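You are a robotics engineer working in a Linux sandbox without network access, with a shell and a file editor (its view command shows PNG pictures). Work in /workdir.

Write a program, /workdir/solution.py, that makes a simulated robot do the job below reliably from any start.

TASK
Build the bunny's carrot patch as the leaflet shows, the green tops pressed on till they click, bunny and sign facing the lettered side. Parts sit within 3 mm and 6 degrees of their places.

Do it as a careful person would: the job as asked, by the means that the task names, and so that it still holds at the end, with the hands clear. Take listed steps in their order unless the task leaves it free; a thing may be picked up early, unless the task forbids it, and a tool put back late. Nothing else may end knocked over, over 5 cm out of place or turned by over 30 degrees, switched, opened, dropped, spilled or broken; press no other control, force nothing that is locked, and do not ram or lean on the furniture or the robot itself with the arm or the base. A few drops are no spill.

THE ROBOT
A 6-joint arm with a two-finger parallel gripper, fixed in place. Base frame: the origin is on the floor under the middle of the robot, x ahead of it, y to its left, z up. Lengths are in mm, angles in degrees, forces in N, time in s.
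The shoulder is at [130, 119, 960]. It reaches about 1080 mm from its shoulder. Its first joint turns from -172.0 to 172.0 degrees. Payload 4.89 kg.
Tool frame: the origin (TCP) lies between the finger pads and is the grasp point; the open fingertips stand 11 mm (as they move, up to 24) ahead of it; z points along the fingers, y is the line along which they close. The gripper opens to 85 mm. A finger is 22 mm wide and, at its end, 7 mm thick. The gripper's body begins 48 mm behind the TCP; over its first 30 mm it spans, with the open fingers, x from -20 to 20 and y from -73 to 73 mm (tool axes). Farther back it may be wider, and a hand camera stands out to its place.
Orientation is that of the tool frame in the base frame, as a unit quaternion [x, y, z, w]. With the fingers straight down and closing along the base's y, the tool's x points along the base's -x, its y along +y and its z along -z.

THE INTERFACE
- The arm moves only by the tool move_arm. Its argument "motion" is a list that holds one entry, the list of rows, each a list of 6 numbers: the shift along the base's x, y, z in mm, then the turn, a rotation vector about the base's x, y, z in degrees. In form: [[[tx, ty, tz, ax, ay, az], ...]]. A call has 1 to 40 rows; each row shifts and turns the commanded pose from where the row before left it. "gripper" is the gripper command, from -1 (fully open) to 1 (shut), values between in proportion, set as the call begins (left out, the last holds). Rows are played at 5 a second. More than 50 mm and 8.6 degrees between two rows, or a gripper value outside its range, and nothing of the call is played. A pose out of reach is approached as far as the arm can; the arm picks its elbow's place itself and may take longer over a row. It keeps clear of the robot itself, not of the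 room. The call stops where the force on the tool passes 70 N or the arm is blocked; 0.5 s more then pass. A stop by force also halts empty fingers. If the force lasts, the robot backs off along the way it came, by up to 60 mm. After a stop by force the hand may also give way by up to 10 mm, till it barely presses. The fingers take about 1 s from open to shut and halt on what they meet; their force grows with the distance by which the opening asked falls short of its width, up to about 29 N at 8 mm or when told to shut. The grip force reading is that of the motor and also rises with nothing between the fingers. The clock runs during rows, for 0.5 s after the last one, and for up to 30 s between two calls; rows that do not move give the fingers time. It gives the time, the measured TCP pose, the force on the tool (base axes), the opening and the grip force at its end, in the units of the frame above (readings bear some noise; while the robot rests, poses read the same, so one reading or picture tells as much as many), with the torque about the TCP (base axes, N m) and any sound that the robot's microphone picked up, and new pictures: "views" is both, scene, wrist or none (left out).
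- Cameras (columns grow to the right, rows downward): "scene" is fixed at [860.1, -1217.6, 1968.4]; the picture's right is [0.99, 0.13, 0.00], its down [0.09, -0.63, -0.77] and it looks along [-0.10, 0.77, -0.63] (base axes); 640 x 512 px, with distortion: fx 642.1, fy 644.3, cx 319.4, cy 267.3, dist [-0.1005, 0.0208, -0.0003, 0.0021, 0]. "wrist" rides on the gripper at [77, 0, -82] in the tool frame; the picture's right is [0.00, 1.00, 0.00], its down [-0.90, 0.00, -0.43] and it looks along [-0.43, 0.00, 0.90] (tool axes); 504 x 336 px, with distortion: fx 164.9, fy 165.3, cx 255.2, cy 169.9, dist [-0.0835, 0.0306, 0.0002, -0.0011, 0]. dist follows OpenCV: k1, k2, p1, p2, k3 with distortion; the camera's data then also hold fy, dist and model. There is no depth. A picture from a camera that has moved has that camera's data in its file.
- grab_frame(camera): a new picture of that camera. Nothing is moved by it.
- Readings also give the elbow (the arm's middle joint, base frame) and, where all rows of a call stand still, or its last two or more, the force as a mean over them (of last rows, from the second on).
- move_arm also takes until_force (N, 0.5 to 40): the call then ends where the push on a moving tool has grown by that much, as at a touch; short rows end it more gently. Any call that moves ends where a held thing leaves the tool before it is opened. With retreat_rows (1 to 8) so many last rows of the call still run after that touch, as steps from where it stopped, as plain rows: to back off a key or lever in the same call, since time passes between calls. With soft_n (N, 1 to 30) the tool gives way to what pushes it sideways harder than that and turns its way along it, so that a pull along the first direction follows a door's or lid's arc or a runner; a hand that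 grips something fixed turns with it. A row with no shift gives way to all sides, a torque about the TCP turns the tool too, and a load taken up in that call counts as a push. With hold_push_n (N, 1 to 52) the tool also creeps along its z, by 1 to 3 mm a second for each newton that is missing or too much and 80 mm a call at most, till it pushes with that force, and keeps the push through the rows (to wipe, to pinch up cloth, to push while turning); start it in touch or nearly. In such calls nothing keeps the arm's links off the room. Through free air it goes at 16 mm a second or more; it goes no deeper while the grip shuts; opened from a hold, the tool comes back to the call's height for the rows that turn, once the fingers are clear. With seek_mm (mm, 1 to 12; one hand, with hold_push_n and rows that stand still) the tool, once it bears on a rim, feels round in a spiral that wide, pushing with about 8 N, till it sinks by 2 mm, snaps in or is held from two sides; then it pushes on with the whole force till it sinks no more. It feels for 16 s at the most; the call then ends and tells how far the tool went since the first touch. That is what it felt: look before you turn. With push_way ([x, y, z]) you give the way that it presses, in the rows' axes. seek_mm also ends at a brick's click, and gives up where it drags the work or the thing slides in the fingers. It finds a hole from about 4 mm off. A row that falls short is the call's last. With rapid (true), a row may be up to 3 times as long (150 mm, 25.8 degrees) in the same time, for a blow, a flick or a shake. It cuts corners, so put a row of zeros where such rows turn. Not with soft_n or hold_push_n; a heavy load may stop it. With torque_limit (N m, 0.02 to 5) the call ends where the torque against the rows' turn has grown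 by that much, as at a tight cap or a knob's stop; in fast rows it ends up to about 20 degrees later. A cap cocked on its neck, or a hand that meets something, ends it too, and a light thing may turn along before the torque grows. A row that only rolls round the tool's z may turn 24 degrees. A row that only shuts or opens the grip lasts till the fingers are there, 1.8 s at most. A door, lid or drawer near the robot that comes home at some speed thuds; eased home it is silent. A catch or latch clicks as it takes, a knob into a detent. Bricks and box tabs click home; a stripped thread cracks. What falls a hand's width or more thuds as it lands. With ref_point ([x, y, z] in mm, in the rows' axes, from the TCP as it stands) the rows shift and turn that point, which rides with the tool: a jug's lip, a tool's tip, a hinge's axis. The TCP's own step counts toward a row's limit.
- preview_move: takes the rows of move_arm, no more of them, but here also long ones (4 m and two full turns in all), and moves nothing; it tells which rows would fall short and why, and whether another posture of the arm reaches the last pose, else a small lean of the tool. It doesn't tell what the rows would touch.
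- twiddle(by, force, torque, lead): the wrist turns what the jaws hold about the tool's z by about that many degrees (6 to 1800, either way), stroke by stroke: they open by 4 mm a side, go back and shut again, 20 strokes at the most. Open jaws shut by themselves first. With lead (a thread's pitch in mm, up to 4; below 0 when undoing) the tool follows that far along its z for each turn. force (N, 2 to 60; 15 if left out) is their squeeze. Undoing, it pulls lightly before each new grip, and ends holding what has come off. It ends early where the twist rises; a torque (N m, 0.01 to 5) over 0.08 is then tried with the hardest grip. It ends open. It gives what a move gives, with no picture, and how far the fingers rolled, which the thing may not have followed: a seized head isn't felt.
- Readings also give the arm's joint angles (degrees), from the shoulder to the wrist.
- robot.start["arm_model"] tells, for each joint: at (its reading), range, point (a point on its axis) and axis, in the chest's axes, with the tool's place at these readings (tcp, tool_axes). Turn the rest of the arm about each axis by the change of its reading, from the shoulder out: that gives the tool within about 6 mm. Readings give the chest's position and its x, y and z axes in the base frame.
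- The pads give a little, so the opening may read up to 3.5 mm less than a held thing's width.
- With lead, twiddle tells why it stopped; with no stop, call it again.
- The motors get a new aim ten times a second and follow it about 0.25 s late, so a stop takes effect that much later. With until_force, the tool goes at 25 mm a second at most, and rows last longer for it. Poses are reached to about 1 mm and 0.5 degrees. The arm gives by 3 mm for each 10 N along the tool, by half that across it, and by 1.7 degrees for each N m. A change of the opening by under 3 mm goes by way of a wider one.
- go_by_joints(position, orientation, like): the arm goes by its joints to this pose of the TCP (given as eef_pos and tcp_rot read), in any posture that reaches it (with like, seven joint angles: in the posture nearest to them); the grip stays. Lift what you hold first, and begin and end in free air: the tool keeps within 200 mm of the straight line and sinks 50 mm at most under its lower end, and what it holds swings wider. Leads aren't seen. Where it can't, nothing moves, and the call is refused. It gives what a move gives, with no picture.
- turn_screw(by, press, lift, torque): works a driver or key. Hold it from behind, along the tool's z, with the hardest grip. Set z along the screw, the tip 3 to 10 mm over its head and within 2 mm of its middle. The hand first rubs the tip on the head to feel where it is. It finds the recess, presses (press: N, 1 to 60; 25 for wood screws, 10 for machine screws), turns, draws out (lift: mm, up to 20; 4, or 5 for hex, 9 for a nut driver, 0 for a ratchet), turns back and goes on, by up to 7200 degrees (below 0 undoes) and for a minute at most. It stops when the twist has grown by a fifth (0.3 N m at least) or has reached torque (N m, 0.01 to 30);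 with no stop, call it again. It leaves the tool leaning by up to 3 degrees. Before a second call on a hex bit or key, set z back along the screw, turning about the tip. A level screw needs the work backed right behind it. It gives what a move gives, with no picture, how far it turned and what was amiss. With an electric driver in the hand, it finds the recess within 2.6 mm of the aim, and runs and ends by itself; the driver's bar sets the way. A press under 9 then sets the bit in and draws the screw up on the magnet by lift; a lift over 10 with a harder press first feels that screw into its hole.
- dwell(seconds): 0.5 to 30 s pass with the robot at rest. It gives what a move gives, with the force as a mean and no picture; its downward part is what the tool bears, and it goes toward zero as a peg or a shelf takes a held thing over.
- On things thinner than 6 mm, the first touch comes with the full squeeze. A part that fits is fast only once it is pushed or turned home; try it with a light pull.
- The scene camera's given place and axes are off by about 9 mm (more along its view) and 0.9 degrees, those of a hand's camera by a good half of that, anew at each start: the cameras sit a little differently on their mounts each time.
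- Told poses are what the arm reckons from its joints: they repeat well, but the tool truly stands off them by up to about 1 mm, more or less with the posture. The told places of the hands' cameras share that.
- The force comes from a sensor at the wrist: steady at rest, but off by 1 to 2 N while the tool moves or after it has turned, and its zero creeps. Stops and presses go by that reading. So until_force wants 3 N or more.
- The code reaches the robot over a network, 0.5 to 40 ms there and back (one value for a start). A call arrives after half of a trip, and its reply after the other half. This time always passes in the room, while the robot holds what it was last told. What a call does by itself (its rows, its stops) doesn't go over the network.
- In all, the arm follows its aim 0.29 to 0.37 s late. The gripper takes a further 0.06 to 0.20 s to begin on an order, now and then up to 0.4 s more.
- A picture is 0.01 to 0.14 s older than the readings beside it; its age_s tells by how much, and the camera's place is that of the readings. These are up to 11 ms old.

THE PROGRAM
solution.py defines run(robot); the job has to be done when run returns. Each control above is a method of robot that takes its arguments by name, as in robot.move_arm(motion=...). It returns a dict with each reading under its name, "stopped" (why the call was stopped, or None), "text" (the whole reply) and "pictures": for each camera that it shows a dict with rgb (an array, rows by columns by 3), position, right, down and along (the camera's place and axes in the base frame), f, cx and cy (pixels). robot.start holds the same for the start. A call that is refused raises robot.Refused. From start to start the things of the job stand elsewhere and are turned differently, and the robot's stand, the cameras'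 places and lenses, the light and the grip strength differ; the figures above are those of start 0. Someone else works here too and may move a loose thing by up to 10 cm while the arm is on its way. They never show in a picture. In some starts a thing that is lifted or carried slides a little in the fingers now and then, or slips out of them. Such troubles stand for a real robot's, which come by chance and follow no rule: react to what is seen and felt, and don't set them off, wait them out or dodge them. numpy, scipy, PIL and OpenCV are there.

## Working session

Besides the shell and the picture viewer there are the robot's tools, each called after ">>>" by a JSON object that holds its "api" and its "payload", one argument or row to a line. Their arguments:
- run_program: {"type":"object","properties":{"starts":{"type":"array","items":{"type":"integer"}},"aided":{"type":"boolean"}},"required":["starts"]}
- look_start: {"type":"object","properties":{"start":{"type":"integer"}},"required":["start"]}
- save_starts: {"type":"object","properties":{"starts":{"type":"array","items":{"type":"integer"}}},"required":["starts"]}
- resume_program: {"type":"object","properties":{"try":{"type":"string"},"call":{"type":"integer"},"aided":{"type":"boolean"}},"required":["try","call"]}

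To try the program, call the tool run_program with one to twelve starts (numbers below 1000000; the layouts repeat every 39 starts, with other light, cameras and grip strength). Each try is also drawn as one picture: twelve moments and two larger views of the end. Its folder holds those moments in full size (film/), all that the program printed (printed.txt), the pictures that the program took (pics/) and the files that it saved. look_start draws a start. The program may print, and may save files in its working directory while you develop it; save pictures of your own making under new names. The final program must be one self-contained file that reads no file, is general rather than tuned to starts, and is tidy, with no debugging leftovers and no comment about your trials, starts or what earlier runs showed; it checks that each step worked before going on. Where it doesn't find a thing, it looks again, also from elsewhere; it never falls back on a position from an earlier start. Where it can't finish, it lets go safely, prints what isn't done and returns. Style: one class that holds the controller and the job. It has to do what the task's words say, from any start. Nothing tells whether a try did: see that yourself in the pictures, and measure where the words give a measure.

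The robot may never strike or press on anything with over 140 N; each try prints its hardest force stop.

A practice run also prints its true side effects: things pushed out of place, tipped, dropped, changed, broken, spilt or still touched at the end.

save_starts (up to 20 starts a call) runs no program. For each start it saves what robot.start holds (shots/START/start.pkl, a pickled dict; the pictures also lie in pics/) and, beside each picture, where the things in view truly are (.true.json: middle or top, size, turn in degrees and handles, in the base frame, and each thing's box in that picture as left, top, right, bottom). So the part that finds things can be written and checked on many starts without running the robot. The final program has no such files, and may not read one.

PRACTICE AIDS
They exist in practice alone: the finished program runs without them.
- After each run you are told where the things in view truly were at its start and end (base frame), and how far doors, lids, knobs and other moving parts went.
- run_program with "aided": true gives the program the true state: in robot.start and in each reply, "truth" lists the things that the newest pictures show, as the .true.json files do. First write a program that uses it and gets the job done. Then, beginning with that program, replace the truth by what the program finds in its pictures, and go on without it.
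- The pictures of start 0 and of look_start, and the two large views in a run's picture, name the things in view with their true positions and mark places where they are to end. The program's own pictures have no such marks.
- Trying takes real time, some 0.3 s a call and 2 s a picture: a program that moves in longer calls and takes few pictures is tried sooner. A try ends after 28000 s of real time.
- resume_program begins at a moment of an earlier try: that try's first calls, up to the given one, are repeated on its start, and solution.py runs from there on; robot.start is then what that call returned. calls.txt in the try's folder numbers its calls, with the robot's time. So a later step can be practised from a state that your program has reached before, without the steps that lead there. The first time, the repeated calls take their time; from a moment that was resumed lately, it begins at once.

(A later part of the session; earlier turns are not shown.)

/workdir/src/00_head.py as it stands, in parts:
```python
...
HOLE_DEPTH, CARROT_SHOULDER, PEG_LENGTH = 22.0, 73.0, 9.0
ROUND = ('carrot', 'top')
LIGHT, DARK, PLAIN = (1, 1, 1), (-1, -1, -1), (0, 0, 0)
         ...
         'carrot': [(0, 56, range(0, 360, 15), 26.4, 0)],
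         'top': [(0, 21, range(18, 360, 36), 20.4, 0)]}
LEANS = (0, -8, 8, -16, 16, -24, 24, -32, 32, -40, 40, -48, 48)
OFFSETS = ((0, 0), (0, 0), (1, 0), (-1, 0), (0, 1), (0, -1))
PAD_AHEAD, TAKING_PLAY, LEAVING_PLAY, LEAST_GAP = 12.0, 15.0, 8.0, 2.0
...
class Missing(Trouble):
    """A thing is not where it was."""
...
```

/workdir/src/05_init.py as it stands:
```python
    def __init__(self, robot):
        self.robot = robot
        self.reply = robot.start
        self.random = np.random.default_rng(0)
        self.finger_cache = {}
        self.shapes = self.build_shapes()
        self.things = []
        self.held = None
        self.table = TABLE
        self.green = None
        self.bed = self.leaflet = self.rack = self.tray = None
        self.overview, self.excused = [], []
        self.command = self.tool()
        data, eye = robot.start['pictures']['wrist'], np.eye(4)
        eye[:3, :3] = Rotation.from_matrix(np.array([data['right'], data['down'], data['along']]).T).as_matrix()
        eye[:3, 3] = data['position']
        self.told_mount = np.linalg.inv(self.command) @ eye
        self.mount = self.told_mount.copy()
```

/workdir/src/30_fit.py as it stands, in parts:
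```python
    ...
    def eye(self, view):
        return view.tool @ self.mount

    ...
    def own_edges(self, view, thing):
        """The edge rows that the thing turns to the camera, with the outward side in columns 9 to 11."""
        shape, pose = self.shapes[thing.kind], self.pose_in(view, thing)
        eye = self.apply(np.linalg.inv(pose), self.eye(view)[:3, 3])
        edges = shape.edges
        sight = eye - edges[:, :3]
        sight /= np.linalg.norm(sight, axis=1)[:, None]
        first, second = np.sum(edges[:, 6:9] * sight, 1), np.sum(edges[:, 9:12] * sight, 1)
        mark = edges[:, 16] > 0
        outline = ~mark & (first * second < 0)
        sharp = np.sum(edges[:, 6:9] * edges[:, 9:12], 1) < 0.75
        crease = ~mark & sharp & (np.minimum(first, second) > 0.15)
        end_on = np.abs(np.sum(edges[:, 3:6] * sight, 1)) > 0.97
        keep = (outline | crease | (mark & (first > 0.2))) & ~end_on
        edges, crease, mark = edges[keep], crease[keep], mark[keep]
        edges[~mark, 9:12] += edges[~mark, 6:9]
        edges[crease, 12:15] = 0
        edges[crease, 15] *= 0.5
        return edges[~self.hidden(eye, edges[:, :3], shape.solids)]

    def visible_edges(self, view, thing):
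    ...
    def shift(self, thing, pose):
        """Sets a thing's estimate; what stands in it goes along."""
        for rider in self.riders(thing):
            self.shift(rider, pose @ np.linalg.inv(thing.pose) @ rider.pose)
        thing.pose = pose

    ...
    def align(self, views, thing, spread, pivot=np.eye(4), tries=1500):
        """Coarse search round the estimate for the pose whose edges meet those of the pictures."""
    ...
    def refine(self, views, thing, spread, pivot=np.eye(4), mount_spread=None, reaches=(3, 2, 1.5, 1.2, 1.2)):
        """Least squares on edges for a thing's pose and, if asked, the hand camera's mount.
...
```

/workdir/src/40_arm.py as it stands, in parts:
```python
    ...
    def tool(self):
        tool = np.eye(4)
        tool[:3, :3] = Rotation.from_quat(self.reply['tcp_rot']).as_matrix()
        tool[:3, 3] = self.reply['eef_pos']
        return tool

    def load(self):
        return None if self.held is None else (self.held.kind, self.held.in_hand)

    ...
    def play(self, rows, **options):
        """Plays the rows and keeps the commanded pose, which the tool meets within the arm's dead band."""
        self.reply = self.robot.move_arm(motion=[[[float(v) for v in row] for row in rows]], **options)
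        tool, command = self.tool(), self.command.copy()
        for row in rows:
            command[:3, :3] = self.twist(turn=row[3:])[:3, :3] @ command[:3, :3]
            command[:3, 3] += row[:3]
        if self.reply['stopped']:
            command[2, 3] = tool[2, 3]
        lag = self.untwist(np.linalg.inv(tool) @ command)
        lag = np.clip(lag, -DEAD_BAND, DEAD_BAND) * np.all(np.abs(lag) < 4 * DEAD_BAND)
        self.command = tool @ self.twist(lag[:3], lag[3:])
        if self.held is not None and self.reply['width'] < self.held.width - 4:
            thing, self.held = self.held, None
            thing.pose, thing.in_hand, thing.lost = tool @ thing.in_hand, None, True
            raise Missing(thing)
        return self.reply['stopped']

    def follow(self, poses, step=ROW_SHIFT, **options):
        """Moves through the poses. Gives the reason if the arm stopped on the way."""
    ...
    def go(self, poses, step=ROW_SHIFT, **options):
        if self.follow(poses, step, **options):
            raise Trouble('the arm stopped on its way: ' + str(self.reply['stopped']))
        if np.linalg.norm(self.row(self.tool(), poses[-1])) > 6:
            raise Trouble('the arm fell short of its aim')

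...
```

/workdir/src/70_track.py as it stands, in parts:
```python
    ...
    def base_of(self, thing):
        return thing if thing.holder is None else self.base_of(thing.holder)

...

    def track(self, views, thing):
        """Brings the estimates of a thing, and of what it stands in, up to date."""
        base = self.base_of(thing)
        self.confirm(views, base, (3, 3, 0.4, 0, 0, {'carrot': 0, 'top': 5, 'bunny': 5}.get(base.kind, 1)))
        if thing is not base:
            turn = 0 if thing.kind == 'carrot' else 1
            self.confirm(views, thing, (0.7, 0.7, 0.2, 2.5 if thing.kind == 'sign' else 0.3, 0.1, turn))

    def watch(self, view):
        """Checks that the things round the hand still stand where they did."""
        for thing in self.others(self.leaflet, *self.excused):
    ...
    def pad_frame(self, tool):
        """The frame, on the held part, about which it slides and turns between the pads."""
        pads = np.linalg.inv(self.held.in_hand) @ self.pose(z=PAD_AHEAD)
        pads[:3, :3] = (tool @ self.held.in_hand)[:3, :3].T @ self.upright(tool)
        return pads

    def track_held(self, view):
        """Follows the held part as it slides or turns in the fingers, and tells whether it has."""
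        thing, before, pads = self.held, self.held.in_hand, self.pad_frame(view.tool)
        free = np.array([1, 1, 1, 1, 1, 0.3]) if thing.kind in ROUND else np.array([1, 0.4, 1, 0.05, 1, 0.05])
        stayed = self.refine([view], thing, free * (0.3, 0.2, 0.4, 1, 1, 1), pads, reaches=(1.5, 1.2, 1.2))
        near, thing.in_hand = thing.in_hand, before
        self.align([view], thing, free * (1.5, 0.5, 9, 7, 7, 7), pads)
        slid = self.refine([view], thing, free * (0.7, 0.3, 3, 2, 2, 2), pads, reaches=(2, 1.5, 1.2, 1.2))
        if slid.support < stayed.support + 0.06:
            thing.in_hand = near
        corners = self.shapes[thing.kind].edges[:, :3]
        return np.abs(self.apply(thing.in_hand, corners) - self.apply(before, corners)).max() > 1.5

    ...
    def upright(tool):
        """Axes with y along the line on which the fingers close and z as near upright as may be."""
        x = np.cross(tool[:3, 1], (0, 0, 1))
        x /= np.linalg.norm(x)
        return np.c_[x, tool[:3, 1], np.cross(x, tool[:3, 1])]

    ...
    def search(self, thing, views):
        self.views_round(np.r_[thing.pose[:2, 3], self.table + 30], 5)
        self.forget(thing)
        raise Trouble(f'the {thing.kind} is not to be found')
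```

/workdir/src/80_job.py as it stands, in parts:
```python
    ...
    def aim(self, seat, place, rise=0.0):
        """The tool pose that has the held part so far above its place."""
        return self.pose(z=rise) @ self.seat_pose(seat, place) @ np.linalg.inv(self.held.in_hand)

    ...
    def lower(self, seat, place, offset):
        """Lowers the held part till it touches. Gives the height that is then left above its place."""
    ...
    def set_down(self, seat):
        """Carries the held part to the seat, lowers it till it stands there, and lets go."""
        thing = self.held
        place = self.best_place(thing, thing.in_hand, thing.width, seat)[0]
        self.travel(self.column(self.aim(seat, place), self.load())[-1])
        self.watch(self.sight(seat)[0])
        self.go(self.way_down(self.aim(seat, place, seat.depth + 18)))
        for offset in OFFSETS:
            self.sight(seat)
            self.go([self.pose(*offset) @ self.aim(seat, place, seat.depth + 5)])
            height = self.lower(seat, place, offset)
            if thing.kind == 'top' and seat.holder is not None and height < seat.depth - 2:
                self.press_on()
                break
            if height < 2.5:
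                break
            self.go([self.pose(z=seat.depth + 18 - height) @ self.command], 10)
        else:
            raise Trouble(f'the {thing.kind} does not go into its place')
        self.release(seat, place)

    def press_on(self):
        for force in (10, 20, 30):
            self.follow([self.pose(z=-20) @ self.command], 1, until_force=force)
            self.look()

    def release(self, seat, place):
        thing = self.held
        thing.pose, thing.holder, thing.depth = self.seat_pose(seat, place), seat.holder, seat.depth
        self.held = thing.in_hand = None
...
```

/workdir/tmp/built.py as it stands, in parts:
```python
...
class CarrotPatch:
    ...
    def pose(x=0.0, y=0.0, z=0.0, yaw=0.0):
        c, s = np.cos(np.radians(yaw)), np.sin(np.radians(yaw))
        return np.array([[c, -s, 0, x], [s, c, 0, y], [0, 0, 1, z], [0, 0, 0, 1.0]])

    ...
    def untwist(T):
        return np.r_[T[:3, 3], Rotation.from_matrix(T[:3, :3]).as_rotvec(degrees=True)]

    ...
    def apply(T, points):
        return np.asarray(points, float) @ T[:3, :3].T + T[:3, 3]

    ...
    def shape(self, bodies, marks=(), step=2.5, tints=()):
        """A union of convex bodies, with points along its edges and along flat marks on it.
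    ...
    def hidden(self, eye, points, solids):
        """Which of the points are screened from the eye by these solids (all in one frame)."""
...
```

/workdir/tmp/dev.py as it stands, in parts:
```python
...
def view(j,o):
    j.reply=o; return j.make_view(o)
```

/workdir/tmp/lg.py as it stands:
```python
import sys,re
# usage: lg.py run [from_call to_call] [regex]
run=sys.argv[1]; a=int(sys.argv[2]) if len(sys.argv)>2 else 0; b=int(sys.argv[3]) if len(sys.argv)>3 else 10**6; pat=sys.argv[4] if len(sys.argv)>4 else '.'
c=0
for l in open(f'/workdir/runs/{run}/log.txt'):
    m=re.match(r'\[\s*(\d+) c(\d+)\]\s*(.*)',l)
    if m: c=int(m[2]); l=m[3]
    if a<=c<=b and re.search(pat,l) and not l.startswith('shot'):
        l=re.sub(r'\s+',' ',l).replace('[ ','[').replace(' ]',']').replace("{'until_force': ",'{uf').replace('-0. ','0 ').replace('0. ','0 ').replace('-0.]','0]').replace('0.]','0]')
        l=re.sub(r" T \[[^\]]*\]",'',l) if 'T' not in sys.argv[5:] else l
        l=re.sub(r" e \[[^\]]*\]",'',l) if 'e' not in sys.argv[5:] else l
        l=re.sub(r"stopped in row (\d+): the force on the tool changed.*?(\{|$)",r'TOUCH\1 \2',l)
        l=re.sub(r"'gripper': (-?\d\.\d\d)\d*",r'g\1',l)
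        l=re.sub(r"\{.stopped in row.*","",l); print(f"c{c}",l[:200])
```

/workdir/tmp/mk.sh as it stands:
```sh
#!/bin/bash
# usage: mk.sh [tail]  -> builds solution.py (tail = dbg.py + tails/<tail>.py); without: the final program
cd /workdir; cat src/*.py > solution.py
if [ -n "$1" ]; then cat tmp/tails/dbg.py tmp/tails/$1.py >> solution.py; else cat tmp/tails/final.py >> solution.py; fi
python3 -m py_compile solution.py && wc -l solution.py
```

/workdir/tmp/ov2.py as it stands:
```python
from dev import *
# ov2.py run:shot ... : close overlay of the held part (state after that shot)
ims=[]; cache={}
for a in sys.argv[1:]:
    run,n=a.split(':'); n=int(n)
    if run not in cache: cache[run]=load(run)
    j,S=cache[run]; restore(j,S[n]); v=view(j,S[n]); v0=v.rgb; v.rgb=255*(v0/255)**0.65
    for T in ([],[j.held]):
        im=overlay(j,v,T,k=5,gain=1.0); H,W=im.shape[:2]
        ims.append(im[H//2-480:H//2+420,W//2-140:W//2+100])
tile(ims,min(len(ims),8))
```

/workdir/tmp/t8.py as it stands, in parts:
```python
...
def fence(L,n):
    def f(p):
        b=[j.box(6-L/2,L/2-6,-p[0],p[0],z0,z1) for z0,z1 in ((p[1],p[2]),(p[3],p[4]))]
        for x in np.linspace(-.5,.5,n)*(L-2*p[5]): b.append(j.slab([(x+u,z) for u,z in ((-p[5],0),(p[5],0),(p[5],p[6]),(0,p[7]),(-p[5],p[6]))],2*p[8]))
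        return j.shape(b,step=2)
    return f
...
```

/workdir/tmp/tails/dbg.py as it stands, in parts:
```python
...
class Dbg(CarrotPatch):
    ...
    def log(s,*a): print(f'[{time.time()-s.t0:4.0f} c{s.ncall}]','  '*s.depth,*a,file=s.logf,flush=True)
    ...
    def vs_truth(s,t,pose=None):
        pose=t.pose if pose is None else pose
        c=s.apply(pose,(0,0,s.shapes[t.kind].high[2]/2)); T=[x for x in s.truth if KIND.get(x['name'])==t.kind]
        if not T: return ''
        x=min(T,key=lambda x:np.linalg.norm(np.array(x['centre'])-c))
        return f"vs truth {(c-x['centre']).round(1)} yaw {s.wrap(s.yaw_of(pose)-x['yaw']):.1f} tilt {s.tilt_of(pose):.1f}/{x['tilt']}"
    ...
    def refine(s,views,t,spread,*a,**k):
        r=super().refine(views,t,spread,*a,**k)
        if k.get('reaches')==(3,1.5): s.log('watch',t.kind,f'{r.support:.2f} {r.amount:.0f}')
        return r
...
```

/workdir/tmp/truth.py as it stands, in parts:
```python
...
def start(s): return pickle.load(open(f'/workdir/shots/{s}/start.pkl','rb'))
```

View /workdir/tmp/b.png

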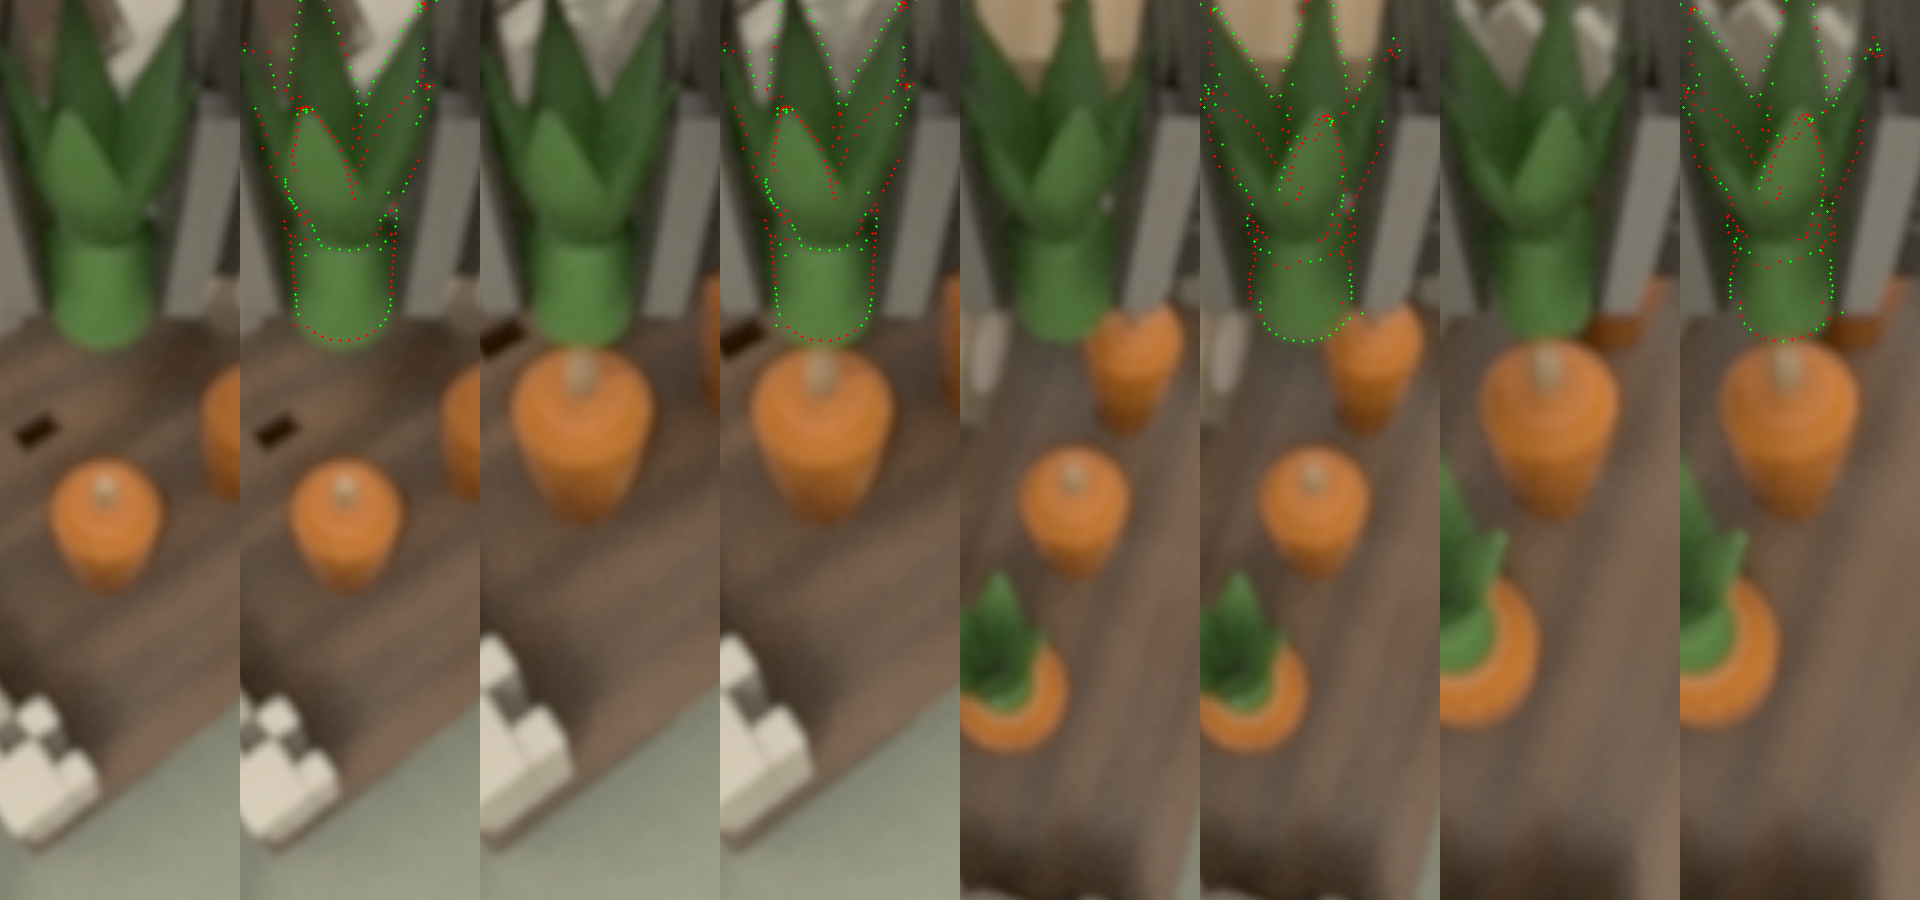

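View /workdir/tmp/a.png

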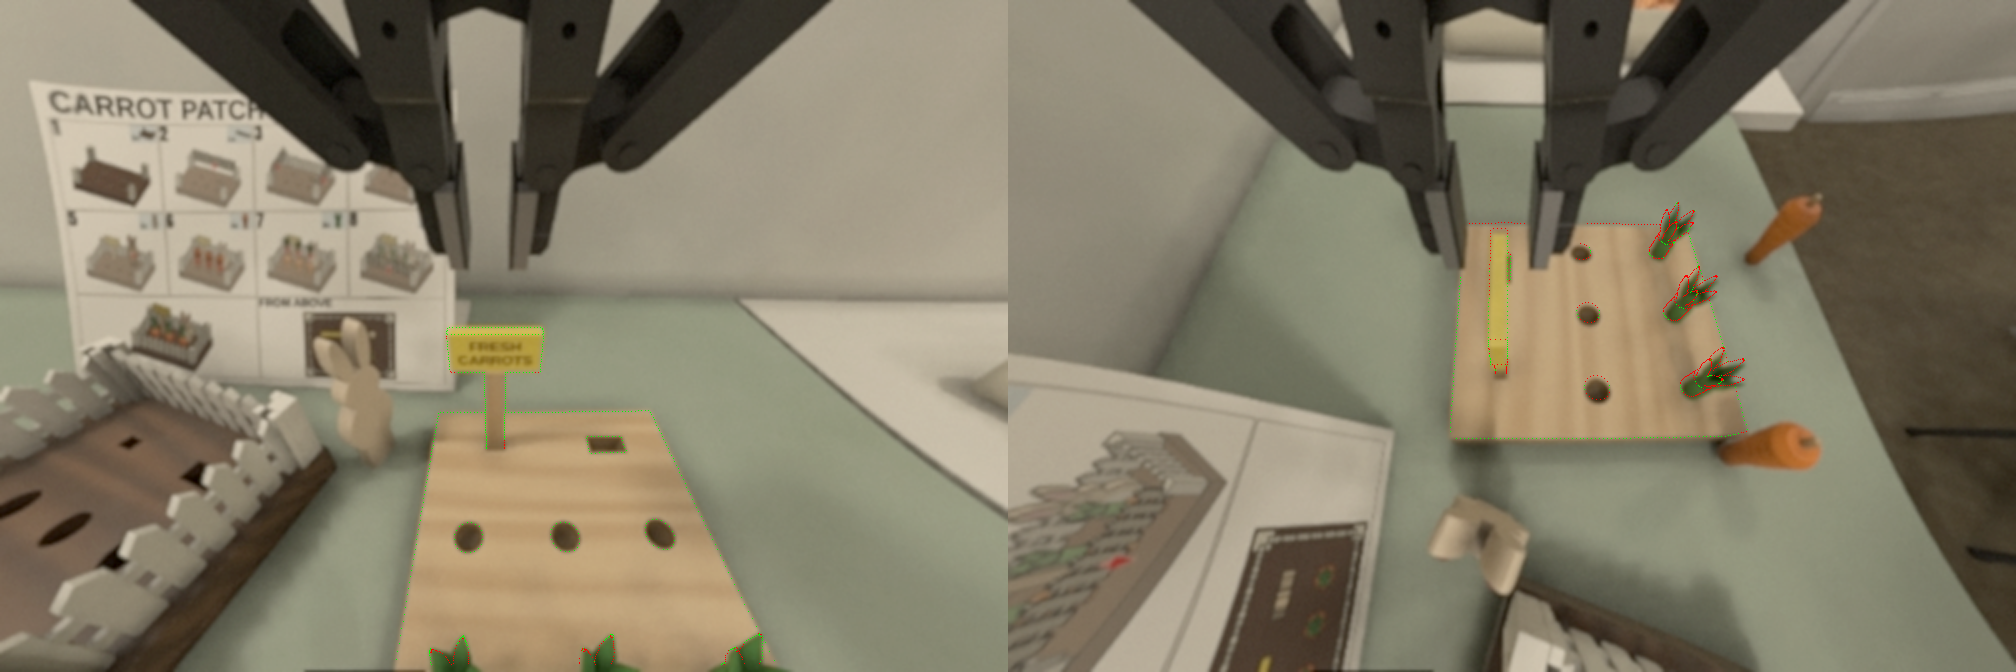

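```bash
cd /workdir && cat > tmp/ed.py <<'E'
def sub(f,a,b,n=1):
    f='/workdir/src/'+f if '/' not in f else '/workdir/'+f
    s=open(f).read(); assert s.count(a)>=1,(f,a); open(f,'w').write(s.replace(a,b) if n==0 else s.replace(a,b,n))
def redef(f,name,new):
    import re
    f='/workdir/src/'+f; s=open(f).read()
    m=re.search(r'^(    @staticmethod\n)?    def '+name+r'\(.*?(?=^    (?:def |@|# ---)|\Z)',s,re.S|re.M); assert m,name
    new=new.strip('\n')+'\n\n' if new.strip() else ''
    s=s[:m.start()]+new+s[m.end():]
    open(f,'w').write(s.rstrip('\n')+'\n')
E
cd tmp && python3 - <<'E'
from ed import *
sub('30_fit.py','''        edges[crease, 12:15] = 0
        edges[crease, 15] *= 0.5
        return edges[~self.hidden(eye, edges[:, :3], shape.solids)]
''','''        beyond = eye + 3 * (edges[:, :3] + 0.5 * edges[:, 9:12] - eye)
        inner = ~mark & (crease | self.hidden(eye, beyond, shape.solids))
        edges[inner, 12:15] = 0
        edges[inner & (thing.kind not in HOLDERS), 15] *= 0.5
        edges[mark, 15] *= 2
        return edges[~self.hidden(eye, edges[:, :3], shape.solids)]
''')
sub('00_head.py',"ROUND = ('carrot', 'top')","ROUND, HOLDERS = ('carrot', 'top'), ('bed', 'rack', 'tray')")
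redef('70_track.py','confirm','''
    def refit(self, views, thing, near, wide, pivot=np.eye(4)):
        """Fits a thing close to its estimate, or farther off if the pictures clearly speak for that."""
        def restore(pose, in_hand):
            self.shift(thing, pose)
            thing.in_hand = in_hand

        before = thing.pose, thing.in_hand
        stayed = self.refine(views, thing, near, pivot, reaches=(1.5, 1.5, 1.2, 1.2))
        close = thing.pose, thing.in_hand
        restore(*before)
        self.align(views, thing, wide, pivot)
        moved = self.refine(views, thing, np.maximum(near, 0.4 * np.array(wide)), pivot, reaches=(2, 1.5, 1.2, 1.2))
        if moved.support > stayed.support + 0.05:
            return moved
        restore(*close)
        return stayed

    def confirm(self, views, thing, near, wide):
        """Fits the thing round its estimate; it is missing if the pictures don't bear that out."""
        before = thing.pose
        fit = self.refit(views, thing, near, wide)
        if fit.amount < 20 or fit.support < 0.35:
            self.shift(thing, before)
            if fit.amount >= 20:
                raise Missing(thing)
''')
redef('70_track.py','track','''
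    def track(self, views, thing):
        """Brings the estimates of a thing, and of what it stands in, up to date."""
        base = self.base_of(thing)
        turn = {'carrot': 0, 'top': 3, 'bunny': 2}.get(base.kind, 0.3)
        self.confirm(views, base, (0.8, 0.8, 0.3, 0, 0, turn), (5, 5, 0, 0, 0, 4 * turn))
        if thing is not base:
            turn, lean = {'carrot': 0, 'top': 2}.get(thing.kind, 0.5), 2.5 if thing.kind == 'sign' else 0.3
            self.confirm(views, thing, (0.7, 0.7, 0.2, lean, 0.1, turn), (2.5, 2.5, 0, 2 * lean, 0, 3 * turn))
''')
redef('70_track.py','track_held','''
    def track_held(self, view):
        """Follows the held part as it slides or turns in the fingers, and tells whether it has."""
        thing, before = self.held, self.held.in_hand
        free = np.array([1, 1, 1, 1, 1, 0.3]) if thing.kind in ROUND else np.array([1, 0.4, 1, 0.05, 1, 0.05])
        self.refit([view], thing, free * (0.3, 0.2, 0.4, 1, 1, 1), free * (1.5, 0.5, 9, 7, 7, 7), self.pad_frame(view.tool))
        corners = self.shapes[thing.kind].edges[:, :3]
        return np.abs(self.apply(thing.in_hand, corners) - self.apply(before, corners)).max() > 1.5
''')
redef('80_job.py','press_on','''
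    def press_on(self):
        """Presses the held top on till it clicks, and tells whether it has."""
        for force in (8, 14, 24):
            if not self.clicked:
                self.follow([self.pose(z=-12) @ self.command], 1, until_force=force)
        return self.clicked
''')
sub('40_arm.py',"        tool, command = self.tool(), self.command.copy()\n","        self.clicked |= any(word in str(self.reply.get('heard')) for word in ('snap', 'click'))\n        tool, command = self.tool(), self.command.copy()\n")
sub('05_init.py',"        self.held = None\n","        self.held, self.clicked = None, False\n")
sub('80_job.py','''            self.go([self.pose(*offset) @ self.aim(seat, place, seat.depth + 5)])
            height = self.lower(seat, place, offset)
            if thing.kind == 'top' and seat.holder is not None and height < seat.depth - 2:
                self.press_on()
                break
            if height < 2.5:
                break
''','''            offset = (self.upright(self.command) @ np.r_[offset, 0])[:2]
            self.go([self.pose(*offset) @ self.aim(seat, place, seat.depth + 5)])
            self.clicked = False
            height = self.lower(seat, place, offset)
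            if thing.kind == 'top' and seat.holder is not None:
                if self.clicked or (height < seat.depth - 4 and self.press_on()):
                    break
            elif height < 2.5:
                break
''')
sub('00_head.py',"OFFSETS = ((0, 0), (0, 0), (1, 0), (-1, 0), (0, 1), (0, -1))","OFFSETS = ((0, 0), (0, 0), (1.2, 0), (-1.2, 0), (0, 1), (0, -1), (2.4, 0), (-2.4, 0))")
sub('00_head.py',"36), 20.4, 0)","36), 21.0, 0)")
sub('tmp/tails/dbg.py',"    def track_held(","""    def refit(s,views,t,*a,**k):
        if t.in_hand is not None: s.sups=[]; r=super().refit(views,t,*a,**k); s.log('hfit',*s.sups); return r
        before=t.pose.copy(); s.sups=[]; r=super().refit(views,t,*a,**k)
        s.log('fit',t.kind,[getattr(v,'n',-1) for v in views],'sup',*s.sups,f'amt {r.amount:.0f} d',s.untwist(np.linalg.inv(before)@t.pose).round(1),s.vs_truth(t)); return r
    sups=[]
    def track_held(""")
sub('tmp/tails/dbg.py',"        if k.get('reaches')==(3,1.5)","        s.sups=s.sups+[f'{r.support:.2f}']\n        if k.get('reaches')==(3,1.5)")
E
cat > t24.py <<'E'
from dev import *
import re
KIND={'garden bed':'bed','short picket fence':'short fence','long picket fence':'long fence','wooden carrot':'carrot','wooden bunny':'bunny','carrot sign':'sign','carrot top':'top','parts holder':'tray','fence holder':'rack','leaflet':'leaflet'}
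def vs(j,o,t):
    c=j.apply(t.pose,(0,0,j.shapes[t.kind].high[2]/2)); T=[x for x in o['truth'] if KIND.get(x['name'])==t.kind]
    if not T: return None
    x=min(T,key=lambda x:np.linalg.norm(np.array(x['centre'])-c)); return (c-x['centre'])[:2]
if __name__=='__main__':
  res={}
  for run in sys.argv[1:]:
    j,S=load(run); L=open(f'/workdir/runs/{run}/log.txt').read()
    for kind,n in re.findall(r'fit (tray|rack|bed|top|carrot|sign|bunny|long fence|short fence) +\[(\d+)\] sup',L):
        n=int(n); o=S[n]; restore(j,o); v=view(j,o)
        if j.tray is None or len(j.things)<14: continue
        for t in j.things: t.noted=None if t.in_hand is None else j.own_edges(v,t)
        c=[t for t in j.things if t.kind==kind and t.in_hand is None]
        t=min(c,key=lambda t:np.linalg.norm(t.pose[:2,3]-j.apply(v.tool,(0,0,60))[:2]))
        b=vs(j,o,t)
        try: j.track([v],t); m=''
        except Missing: m='MISSING'
        a=vs(j,o,t)
        if a is None: continue
        res.setdefault(kind,[]).append((np.linalg.norm(b),np.linalg.norm(a)))
        if m or np.linalg.norm(a)>1.6: print(run,n,kind,b,a,m)
  for k,r in res.items(): print(k,len(r),np.sqrt(np.mean(np.square(r),0)),np.max(r,0))
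E
time python3 t24.py 013_start8 013_start2
```

```text
013_start8 96 rack [-0.55  1.26] [-0.73  1.67] 
013_start2 71 top [0.37 0.29] [1.61 0.46] 
rack 16 [0.87 0.86] [1.9  1.83]
long fence 12 [0.8  0.56] [1.79 1.09]
bed 69 [0.58 0.58] [1.21 1.2 ]
short fence 12 [0.86 0.62] [1.47 0.9 ]
tray 17 [2.39 0.59] [4.82 1.04]
sign 6 [1.2  0.36] [2.57 0.49]
bunny 8 [0.93 0.96] [1.46 1.32]
carrot 35 [0.83 0.55] [1.66 1.07]
top 15 [1.94 1.18] [4.73 1.68]
real	0m28.187s
user	0m47.053s
sys	0m1.381s
```

```bash
cd /workdir
tmp/mk.sh stats
```

```text
1581 solution.py
```

>>> {"api": "run_program", "payload": {
  "starts": [3,10,13,16,20,21],
  "aided": true
}}

```text
start 3: the program ran to its end; ended at 146 s after 89 calls; force stops 0; side effects: patch fence is still touched; picture: runs/014_start3/film.png
truly, at the start (base frame, mm): garden bed middle [536.0, -456.0, 783.0], turned -91.0 degrees; short picket fence middle [440.0, -172.0, 772.0], turned -96.0 degrees; short picket fence middle [490.0, -177.0, 772.0], turned -96.0 degrees; long picket fence middle [539.0, -182.0, 772.0], turned -96.0 degrees; long picket fence middle [589.0, -187.0, 772.0], turned -96.0 degrees; wooden carrot middle [407.0, -443.0, 781.0], turned -52.0 degrees; wooden carrot middle [689.0, -644.0, 781.0], turned -75.0 degrees; wooden carrot middle [398.0, -501.0, 781.0], turned 159.0 degrees; wooden bunny middle [663.0, -515.0, 805.0], turned 29.0 degrees; carrot sign middle [596.0, -652.0, 811.0], turned -92.0 degrees; carrot top middle [457.0, -631.0, 787.0], turned -92.0 degrees; carrot top middle [455.0, -693.0, 787.0], turned -92.0 degrees; carrot top middle [453.0, -755.0, 787.0], turned -92.0 degrees; fence holder middle [514.0, -179.0, 750.0], turned -96.0 degrees
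truly, at the end (base frame, mm): garden bed middle [536.0, -456.0, 783.0], turned -91.0 degrees; short picket fence middle [544.0, -355.0, 852.0], turned 179.0 degrees; short picket fence middle [490.0, -177.0, 772.0], turned -96.0 degrees; long picket fence middle [602.0, -458.0, 796.0], turned -91.0 degrees; long picket fence middle [589.0, -187.0, 772.0], turned -96.0 degrees; wooden carrot middle [407.0, -443.0, 781.0], turned -52.0 degrees; wooden carrot middle [689.0, -644.0, 781.0], turned -75.0 degrees; wooden carrot middle [398.0, -501.0, 781.0], turned 159.0 degrees; wooden bunny middle [663.0, -515.0, 805.0], turned 29.0 degrees; carrot sign middle [596.0, -652.0, 811.0], turned -92.0 degrees; carrot top middle [457.0, -631.0, 787.0], turned -92.0 degrees; carrot top middle [455.0, -693.0, 787.0], turned -92.0 degrees; carrot top middle [453.0, -755.0, 787.0], turned -92.0 degrees; fence holder middle [514.0, -179.0, 750.0], turned -96.0 degrees; leaflet middle [835.0, -445.0, 873.0], turned -90.0 degrees; parts holder middle [525.0, -694.0, 756.0], turned -92.0 degrees
+-

start 10: the program ran to its end; ended at 422 s after 250 calls; force stops 0; side effects: none; picture: runs/014_start10/film.png
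truly, at the start (base frame, mm): garden bed middle [537.0, -419.0, 783.0], turned -90.0 degrees; short picket fence middle [523.0, -166.0, 772.0], turned -52.0 degrees; short picket fence middle [563.0, -135.0, 772.0], turned -52.0 degrees; long picket fence middle [602.0, -105.0, 772.0], turned -52.0 degrees; long picket fence middle [642.0, -74.0, 772.0], turned -52.0 degrees; wooden carrot middle [712.0, -515.0, 781.0], turned -9.0 degrees; wooden carrot middle [662.0, -538.0, 781.0], turned -36.0 degrees; wooden carrot middle [453.0, -660.0, 781.0], turned -37.0 degrees; wooden bunny middle [869.0, -628.0, 805.0], turned 17.0 degrees; carrot sign middle [677.0, -635.0, 811.0], turned -90.0 degrees; carrot top middle [537.0, -618.0, 787.0], turned -90.0 degrees; carrot top middle [536.0, -680.0, 787.0], turned -90.0 degrees; carrot top middle [536.0, -742.0, 787.0], turned -90.0 degrees
truly, at the end (base frame, mm): garden bed middle [537.0, -419.0, 783.0], turned -90.0 degrees; short picket fence middle [538.0, -319.0, 796.0], turned 0.0 degrees; short picket fence middle [537.0, -519.0, 796.0], turned 0.0 degrees; long picket fence middle [603.0, -419.0, 796.0], turned -90.0 degrees; long picket fence middle [472.0, -420.0, 796.0], turned 90.0 degrees; wooden carrot middle [513.0, -468.0, 789.0], turned -69.0 degrees; wooden carrot middle [514.0, -419.0, 789.0], turned 25.0 degrees; wooden carrot middle [513.0, -368.0, 789.0], turned -67.0 degrees; wooden bunny middle [869.0, -628.0, 805.0], turned 17.0 degrees; carrot sign middle [563.0, -377.0, 813.0], turned -90.0 degrees; carrot top middle [513.0, -369.0, 845.0], turned -90.0 degrees; carrot top middle [513.0, -420.0, 845.0], turned -163.0 degrees; carrot top middle [513.0, -469.0, 845.0], turned -90.0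 degrees; parts holder middle [606.0, -680.0, 756.0], turned -90.0 degrees; fence holder middle [583.0, -120.0, 750.0], turned -52.0 degrees; leaflet middle [871.0, -343.0, 873.0], turned -90.0 degrees
++++-+++++++

start 13: the program ran to its end; ended at 189 s after 113 calls; force stops 0; side effects: patch fence is still touched; picture: runs/014_start13/film.png
truly, at the start (base frame, mm): garden bed middle [514.0, -266.0, 783.0], turned -109.0 degrees; short picket fence middle [469.0, -5.0, 772.0], turned -91.0 degrees; short picket fence middle [519.0, -6.0, 772.0], turned -91.0 degrees; long picket fence middle [569.0, -7.0, 772.0], turned -91.0 degrees; long picket fence middle [619.0, -8.0, 772.0], turned -91.0 degrees; wooden carrot middle [786.0, -580.0, 781.0], turned 56.0 degrees; wooden carrot middle [389.0, -627.0, 781.0], turned 63.0 degrees; wooden carrot middle [542.0, -447.0, 781.0], turned -158.0 degrees; wooden bunny middle [725.0, -706.0, 805.0], turned -116.0 degrees; carrot sign middle [610.0, -545.0, 811.0], turned -93.0 degrees; carrot top middle [471.0, -522.0, 787.0], turned -93.0 degrees; carrot top middle [468.0, -584.0, 787.0], turned -93.0 degrees; carrot top middle [465.0, -646.0, 787.0], turned -93.0 degrees; parts holder middle [538.0, -587.0, 756.0], turned -93.0 degrees; leaflet middle [779.0, -324.0, 873.0], turned -93.0 degrees
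truly, at the end (base frame, mm): garden bed middle [514.0, -266.0, 783.0], turned -109.0 degrees; short picket fence middle [547.0, -172.0, 796.0], turned 161.0 degrees; short picket fence middle [490.0, -363.0, 860.0], turned 161.0 degrees; long picket fence middle [576.0, -288.0, 796.0], turned -109.0 degrees; long picket fence middle [619.0, -8.0, 772.0], turned -91.0 degrees; wooden carrot middle [786.0, -580.0, 781.0], turned 56.0 degrees; wooden carrot middle [389.0, -627.0, 781.0], turned 63.0 degrees; wooden carrot middle [542.0, -447.0, 781.0], turned -158.0 degrees; wooden bunny middle [725.0, -706.0, 805.0], turned -116.0 degrees; carrot sign middle [610.0, -545.0, 811.0], turned -93.0 degrees; carrot top middle [471.0, -522.0, 787.0], turned -93.0 degrees; carrot top middle [468.0, -584.0, 787.0], turned -93.0 degrees; carrot top middle [465.0, -646.0, 787.0], turned -93.0 degrees; parts holder middle [538.0, -587.0, 756.0], turned -93.0 degrees; leaflet middle [779.0, -324.0, 873.0], turned -93.0 degrees; fence holder middle [544.0, -6.0, 750.0], turned -91.0 degrees
++-

start 16: the program ran to its end; ended at 511 s after 291 calls; force stops 0; side effects: none; picture: runs/014_start16/film.png
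truly, at the start (base frame, mm): garden bed middle [551.0, -332.0, 783.0], turned -93.0 degrees; short picket fence middle [447.0, 36.0, 772.0], turned -87.0 degrees; short picket fence middle [496.0, 39.0, 772.0], turned -87.0 degrees; long picket fence middle [546.0, 42.0, 772.0], turned -87.0 degrees; long picket fence middle [596.0, 45.0, 772.0], turned -87.0 degrees; wooden carrot middle [658.0, -166.0, 781.0], turned 161.0 degrees; wooden carrot middle [411.0, -370.0, 781.0], turned -84.0 degrees; wooden carrot middle [702.0, -475.0, 781.0], turned -158.0 degrees; wooden bunny middle [691.0, -385.0, 805.0], turned -164.0 degrees; carrot sign middle [598.0, -578.0, 811.0], turned -104.0 degrees; carrot top middle [466.0, -529.0, 787.0], turned -104.0 degrees; carrot top middle [451.0, -589.0, 787.0], turned -104.0 degrees; carrot top middle [436.0, -649.0, 787.0], turned -104.0 degrees; parts holder middle [519.0, -605.0, 756.0], turned -104.0 degrees
truly, at the end (base frame, mm): garden bed middle [551.0, -332.0, 783.0], turned -93.0 degrees; short picket fence middle [556.0, -233.0, 796.0], turned 177.0 degrees; short picket fence middle [546.0, -432.0, 796.0], turned 177.0 degrees; long picket fence middle [618.0, -336.0, 796.0], turned -93.0 degrees; long picket fence middle [486.0, -329.0, 796.0], turned 87.0 degrees; wooden carrot middle [530.0, -280.0, 789.0], turned 128.0 degrees; wooden carrot middle [528.0, -330.0, 789.0], turned 138.0 degrees; wooden carrot middle [525.0, -381.0, 789.0], turned 64.0 degrees; wooden bunny middle [575.0, -376.0, 813.0], turned -93.0 degrees; carrot sign middle [579.0, -291.0, 813.0], turned -93.0 degrees; carrot top middle [530.0, -281.0, 845.0], turned -94.0 degrees; carrot top middle [527.0, -331.0, 845.0], turned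 -93.0 degrees; carrot top middle [526.0, -381.0, 845.0], turned -20.0 degrees; parts holder middle [519.0, -605.0, 756.0], turned -104.0 degrees; leaflet middle [835.0, -295.0, 873.0], turned -90.0 degrees
++++++++++++

start 20: the program ran to its end; ended at 450 s after 247 calls; force stops 0; side effects: none; picture: runs/014_start20/film.png
truly, at the start (base frame, mm): garden bed middle [553.0, -272.0, 783.0], turned -120.0 degrees; short picket fence middle [541.0, -7.0, 772.0], turned -86.0 degrees; short picket fence middle [590.0, -4.0, 772.0], turned -86.0 degrees; long picket fence middle [640.0, -1.0, 772.0], turned -86.0 degrees; long picket fence middle [690.0, 2.0, 772.0], turned -86.0 degrees; wooden carrot middle [769.0, -486.0, 781.0], turned 13.0 degrees; wooden carrot middle [414.0, -568.0, 781.0], turned 22.0 degrees; wooden carrot middle [484.0, -709.0, 781.0], turned -155.0 degrees; wooden bunny middle [414.0, -475.0, 805.0], turned -34.0 degrees; carrot sign middle [631.0, -530.0, 811.0], turned -90.0 degrees; carrot top middle [491.0, -514.0, 787.0], turned -90.0 degrees; carrot top middle [491.0, -576.0, 787.0], turned -90.0 degrees; carrot top middle [491.0, -638.0, 787.0], turned -90.0 degrees; fence holder middle [615.0, -3.0, 750.0], turned -86.0 degrees
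truly, at the end (base frame, mm): garden bed middle [553.0, -272.0, 783.0], turned -120.0 degrees; short picket fence middle [603.0, -186.0, 796.0], turned 150.0 degrees; short picket fence middle [502.0, -359.0, 796.0], turned 150.0 degrees; long picket fence middle [610.0, -305.0, 796.0], turned -120.0 degrees; long picket fence middle [690.0, 4.0, 779.0], turned -86.0 degrees; wooden carrot middle [531.0, -260.0, 789.0], turned 28.0 degrees; wooden carrot middle [506.0, -303.0, 789.0], turned 36.0 degrees; wooden carrot middle [556.0, -217.0, 789.0], turned 176.0 degrees; wooden bunny middle [554.0, -321.0, 813.0], turned -120.0 degrees; carrot sign middle [596.0, -249.0, 813.0], turned -120.0 degrees; carrot top middle [557.0, -217.0, 845.0], turned -47.0 degrees; carrot top middle [532.0, -261.0, 845.0], turned -48.0 degrees; carrot top middle [507.0, -304.0, 845.0], turned -48.0 degrees; fence holder middle [615.0, -3.0, 750.0], turned -86.0 degrees; leaflet middle [834.0, -188.0, 873.0], turned -90.0 degrees
+++++++++++-

start 21: the program ran to its end; ended at 451 s after 256 calls; force stops 0; side effects: none; picture: runs/014_start21/film.png
truly, at the start (base frame, mm): garden bed middle [594.0, -285.0, 783.0], turned 92.0 degrees; short picket fence middle [612.0, 7.0, 772.0], turned -66.0 degrees; short picket fence middle [658.0, 27.0, 772.0], turned -66.0 degrees; long picket fence middle [704.0, 48.0, 772.0], turned -66.0 degrees; long picket fence middle [750.0, 68.0, 772.0], turned -66.0 degrees; wooden carrot middle [532.0, -464.0, 781.0], turned -163.0 degrees; wooden carrot middle [903.0, -578.0, 781.0], turned 69.0 degrees; wooden carrot middle [816.0, -518.0, 781.0], turned 22.0 degrees; wooden bunny middle [733.0, -372.0,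 805.0], turned 88.0 degrees; carrot sign middle [731.0, -530.0, 811.0], turned -90.0 degrees; carrot top middle [591.0, -514.0, 787.0], turned -90.0 degrees; carrot top middle [591.0, -576.0, 787.0], turned -90.0 degrees; carrot top middle [591.0, -638.0, 787.0], turned -90.0 degrees
truly, at the end (base frame, mm): garden bed middle [594.0, -285.0, 783.0], turned 92.0 degrees; short picket fence middle [597.0, -385.0, 796.0], turned -178.0 degrees; short picket fence middle [590.0, -185.0, 796.0], turned -178.0 degrees; long picket fence middle [528.0, -287.0, 796.0], turned -88.0 degrees; long picket fence middle [660.0, -282.0, 796.0], turned -88.0 degrees; wooden carrot middle [619.0, -334.0, 789.0], turned 33.0 degrees; wooden carrot middle [616.0, -233.0, 789.0], turned 11.0 degrees; wooden carrot middle [617.0, -285.0, 789.0], turned -6.0 degrees; wooden bunny middle [566.0, -244.0, 813.0], turned 92.0 degrees; carrot sign middle [570.0, -327.0, 813.0], turned 92.0 degrees; carrot top middle [619.0, -335.0, 845.0], turned -52.0 degrees; carrot top middle [617.0, -285.0, 845.0], turned -52.0 degrees; carrot top middle [591.0, -638.0, 787.0], turned -90.0 degrees; leaflet middle [935.0, -257.0, 873.0], turned -90.0 degrees; fence holder middle [681.0, 37.0, 750.0], turned -66.0 degrees; parts holder middle [661.0, -575.0, 756.0], turned -90.0 degrees
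+++++++-+++
```

```bash
cd /workdir/tmp; for s in 3 10 13 16 20 21; do echo "== $s"; python3 lg.py 014_start$s 28 1000 'install|DROP|TROUBLE|MOVED|^= [-0-9]' | sed 's/before.*//; s/> install/>/' | sed -E 's/(\.[0-9])[0-9]+/\1/' | cut -c1-90 | tr '\n' ';' ; echo; tail -1 ../runs/014_start$s/log.txt | cut -c1-14; done
```

```text
== 3
c42 = 0.1;c45 > short fence;c55 held short fence 22 MOVED d [5.2 -0.2 -4.7 -0.1 -6.6 -0.1] ;c59 = 53.5;c63 = 53.3;c67 = 53.5;c71 = 53.2;c75 = 53.2;c79 = 53.3;c83 = 52.4;c87 = 51.7;c88 ! TROUBLE the short fence does not go into its place;
[ 247 c89]  sh
== 10
c42 = -0.0;c45 > short fence;c60 = 0.2;c63 > short fence;c78 = -0.7;c81 > sign;c83 = 0.7;c97 = -0.4;c114 = -2.2;c117 > bunny;c119 = 0.0;c121 = 0.0;c123 = 0.0;c125 = 0.6;c125 ! TROUBLE there is no way to bring the bunny to its place;c125 > carrot;c139 = -0.0;c142 > carrot;c156 = 17.0;c160 = -0.1;c163 > carrot;c177 = -0.1;c180 > top;c194 = -0.4;c197 > top;c211 = -0.4;c214 > top;c228 = -0.5;c231 > long fence;c246 = -0.2;
[ 640 c250]  s
== 13
c42 = 0.2;c45 > short fence;c60 = -0.1;c63 > short fence;c75 held short fence 29 MOVED d [2.9 0 -2. -0.3 -7.5 0.2] ;c77 = 59.2;c79 held short fence 30 MOVED d [1.3 0.1 -3.6 0 -3.7 0.1] ;c81 = 51.7;c83 held short fence 31 MOVED d [5.2 0 -3.5 -0.3 -6.7 0] ;c86 = 40.3;c91 = 38.9;c93 held short fence 33 MOVED d [0.1 -0.1 0.7 -0.1 0.7 0.1] ;c96 = 37.7;c98 held short fence 34 MOVED d [-0.5 -0.1 -5.2 -0.1 -0.8 0] ;c101 = 37.6;c106 = 40.4;c111 = 38.1;c112 ! TROUBLE the short fence does not go into its place;
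[ 321 c113]  s
== 16
c42 = 0.2;c45 > short fence;c60 = -0.2;c63 > short fence;c78 = -1.1;c81 > sign;c83 = 0.7;c97 = -0.6;c114 = -2.4;c131 = -2.8;c148 = -2.4;c151 > bunny;c153 = -0.6;c167 = 0.2;c170 > carrot;c184 = -0.0;c187 > carrot;c201 = 0.3;c204 > carrot;c218 = -0.2;c221 > top;c235 = -0.5;c238 > top;c252 = -0.9;c255 > top;c269 = -0.7;c272 > long fence;c287 = -0.9;
[ 790 c291]  s
== 20
c42 = -0.1;c45 > short fence;c55 held short fence 22 MOVED d [-3. 0.2 -8.8 0.2 5.9 0.1] ;c60 = -0.0;c63 > short fence;c73 held short fence 28 MOVED d [-0.8 -0.1 -2.6 -0.1 1.7 0] ;c78 = -1.2;c81 > sign;c83 = 0.8;c97 = -1.4;c100 > bunny;c102 = -0.7;c116 = 0.2;c119 > carrot;c133 = 0.1;c136 > carrot;c150 = 0.1;c153 > carrot;c167 = -0.1;c170 > top;c180 held top 66 MOVED d [0.4 -0.4 2.4 -1.3 1.4 0.2] ;c184 = -1.2;c187 > top;c201 = -0.1;c204 > top;c218 = -0.2;c221 > long fence;c230 DROP long fence [684.5, 73.2, 945.6] stopped in row 9: the held thing left the tool; ;c230 ! TROUBLE the long fence is not where it was;c246 ! TROUBLE the long fence is not to be found;
[ 658 c247]  s
== 21
c42 = -0.3;c45 > short fence;c60 = -0.0;c63 > short fence;c78 = -0.1;c81 > sign;c83 = 0.7;c97 = 0.1;c114 = -2.3;c117 > bunny;c119 = 0.8;c133 = -0.0;c136 > carrot;c150 = 0.0;c153 > carrot;c167 = 0.1;c170 > carrot;c184 = 0.2;c187 ! TROUBLE the carrot is not where it was;c203 ! TROUBLE the carrot is not to be found;c203 > top;c217 = -0.5;c220 > top;c234 = -0.6;c237 > long fence;c252 = -0.8;
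[ 670 c256]  s
```

```bash
cd /workdir/tmp && python3 lg.py 014_start3 52 66 'held|hfit|uf4' | cut -c1-190; python3 lg.py 014_start13 72 96 'held|hfit|uf4' | cut -c1-190; sed -i 's/restore(j,S\[n\]); v=view/restore(j,S[n+int(a[-1]!="_")]); v=view/; s/n=int(n)$/n=int(n.rstrip("_"))/' ov2.py; python3 ov2.py 014_start3:21 014_start3:22 014_start13:29 014_start13:31
```

```text
c55 hfit 0.31 0.45
c55 held short fence 22 MOVED d [5.2 -0.2 -4.7 -0.1 -6.6 -0.1] before vs truth [-3.9 -1. 23.6] yaw -0.0 tilt 0.1/16 after vs truth [-6.1 -0.8 18.8] yaw -0.2 tilt 6.5/16
c57 hfit 0.40 0.40
c57 held short fence 23 d [-0.1 0 -0.2 0 0.3 0] before vs truth [-8.4 -0.1 18.5] yaw 0.1 tilt 0.1/23 after vs truth [-8.4 0 18.3] yaw 0.1 tilt 0.4/23
c61 hfit 0.37 0.33
c61 held short fence 24 d [0.1 0 0.1 0 -0.2 0] before vs truth [-8.2 0 18.3] yaw 0.1 tilt 0.1/22 after vs truth [-8.3 0 18.4] yaw 0.1 tilt 0.3/22
c65 hfit 0.40 0.43
c65 held short fence 25 d [0 0 -0.1 0 0 0] before vs truth [-8.4 -0.1 18.] yaw 0.1 tilt 0.0/23 after vs truth [-8.4 -0.1 17.9] yaw 0.1 tilt 0.0/23
c73 hfit 0.41 0.33
c73 held short fence 28 d [0.4 0 0 0 -0.5 0] before vs truth [-0.6 0.2 20] yaw -0.2 tilt 0.4/3 after vs truth [-0.8 0.3 20.1] yaw -0.2 tilt 0.6/3
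c75 hfit 0.26 0.46
c75 held short fence 29 MOVED d [2.9 0 -2. -0.3 -7.5 0.2] before vs truth [-0.4 0.3 20.1] yaw -0.1 tilt 0.2/3 after vs truth [0 0.1 17.9] yaw 0.1 tilt 7.6/3
c79 hfit 0.30 0.41
c79 held short fence 30 MOVED d [1.3 0.1 -3.6 0 -3.7 0.1] before vs truth [-3.9 1.3 18.6] yaw -0.5 tilt 0.3/16 after vs truth [-3.6 1.1 15.] yaw -0.4 tilt 4.0/16
c83 hfit 0.37 0.45
c83 held short fence 31 MOVED d [5.2 0 -3.5 -0.3 -6.7 0] before vs truth [-4.7 1.1 13.8] yaw 0.2 tilt 0.2/20 after vs truth [-6.7 1.7 10.1] yaw 0.3 tilt 6.9/20
c88 hfit 0.44 0.38
c88 held short fence 32 d [-0.5 0 0.1 0 0.6 0] before vs truth [-9.5 2.9 9.] yaw 0.2 tilt 0.1/29 after vs truth [-9.3 2.8 9.1] yaw 0.2 tilt 0.5/29
c93 hfit 0.47 0.55
c93 held short fence 33 MOVED d [0.1 -0.1 0.7 -0.1 0.7 0.1] before vs truth [-9.5 2.5 9.5] yaw 0.2 tilt 0.3/30 after vs truth [-9.9 2.7 10.1] yaw 0.3 tilt 0.4/30
```

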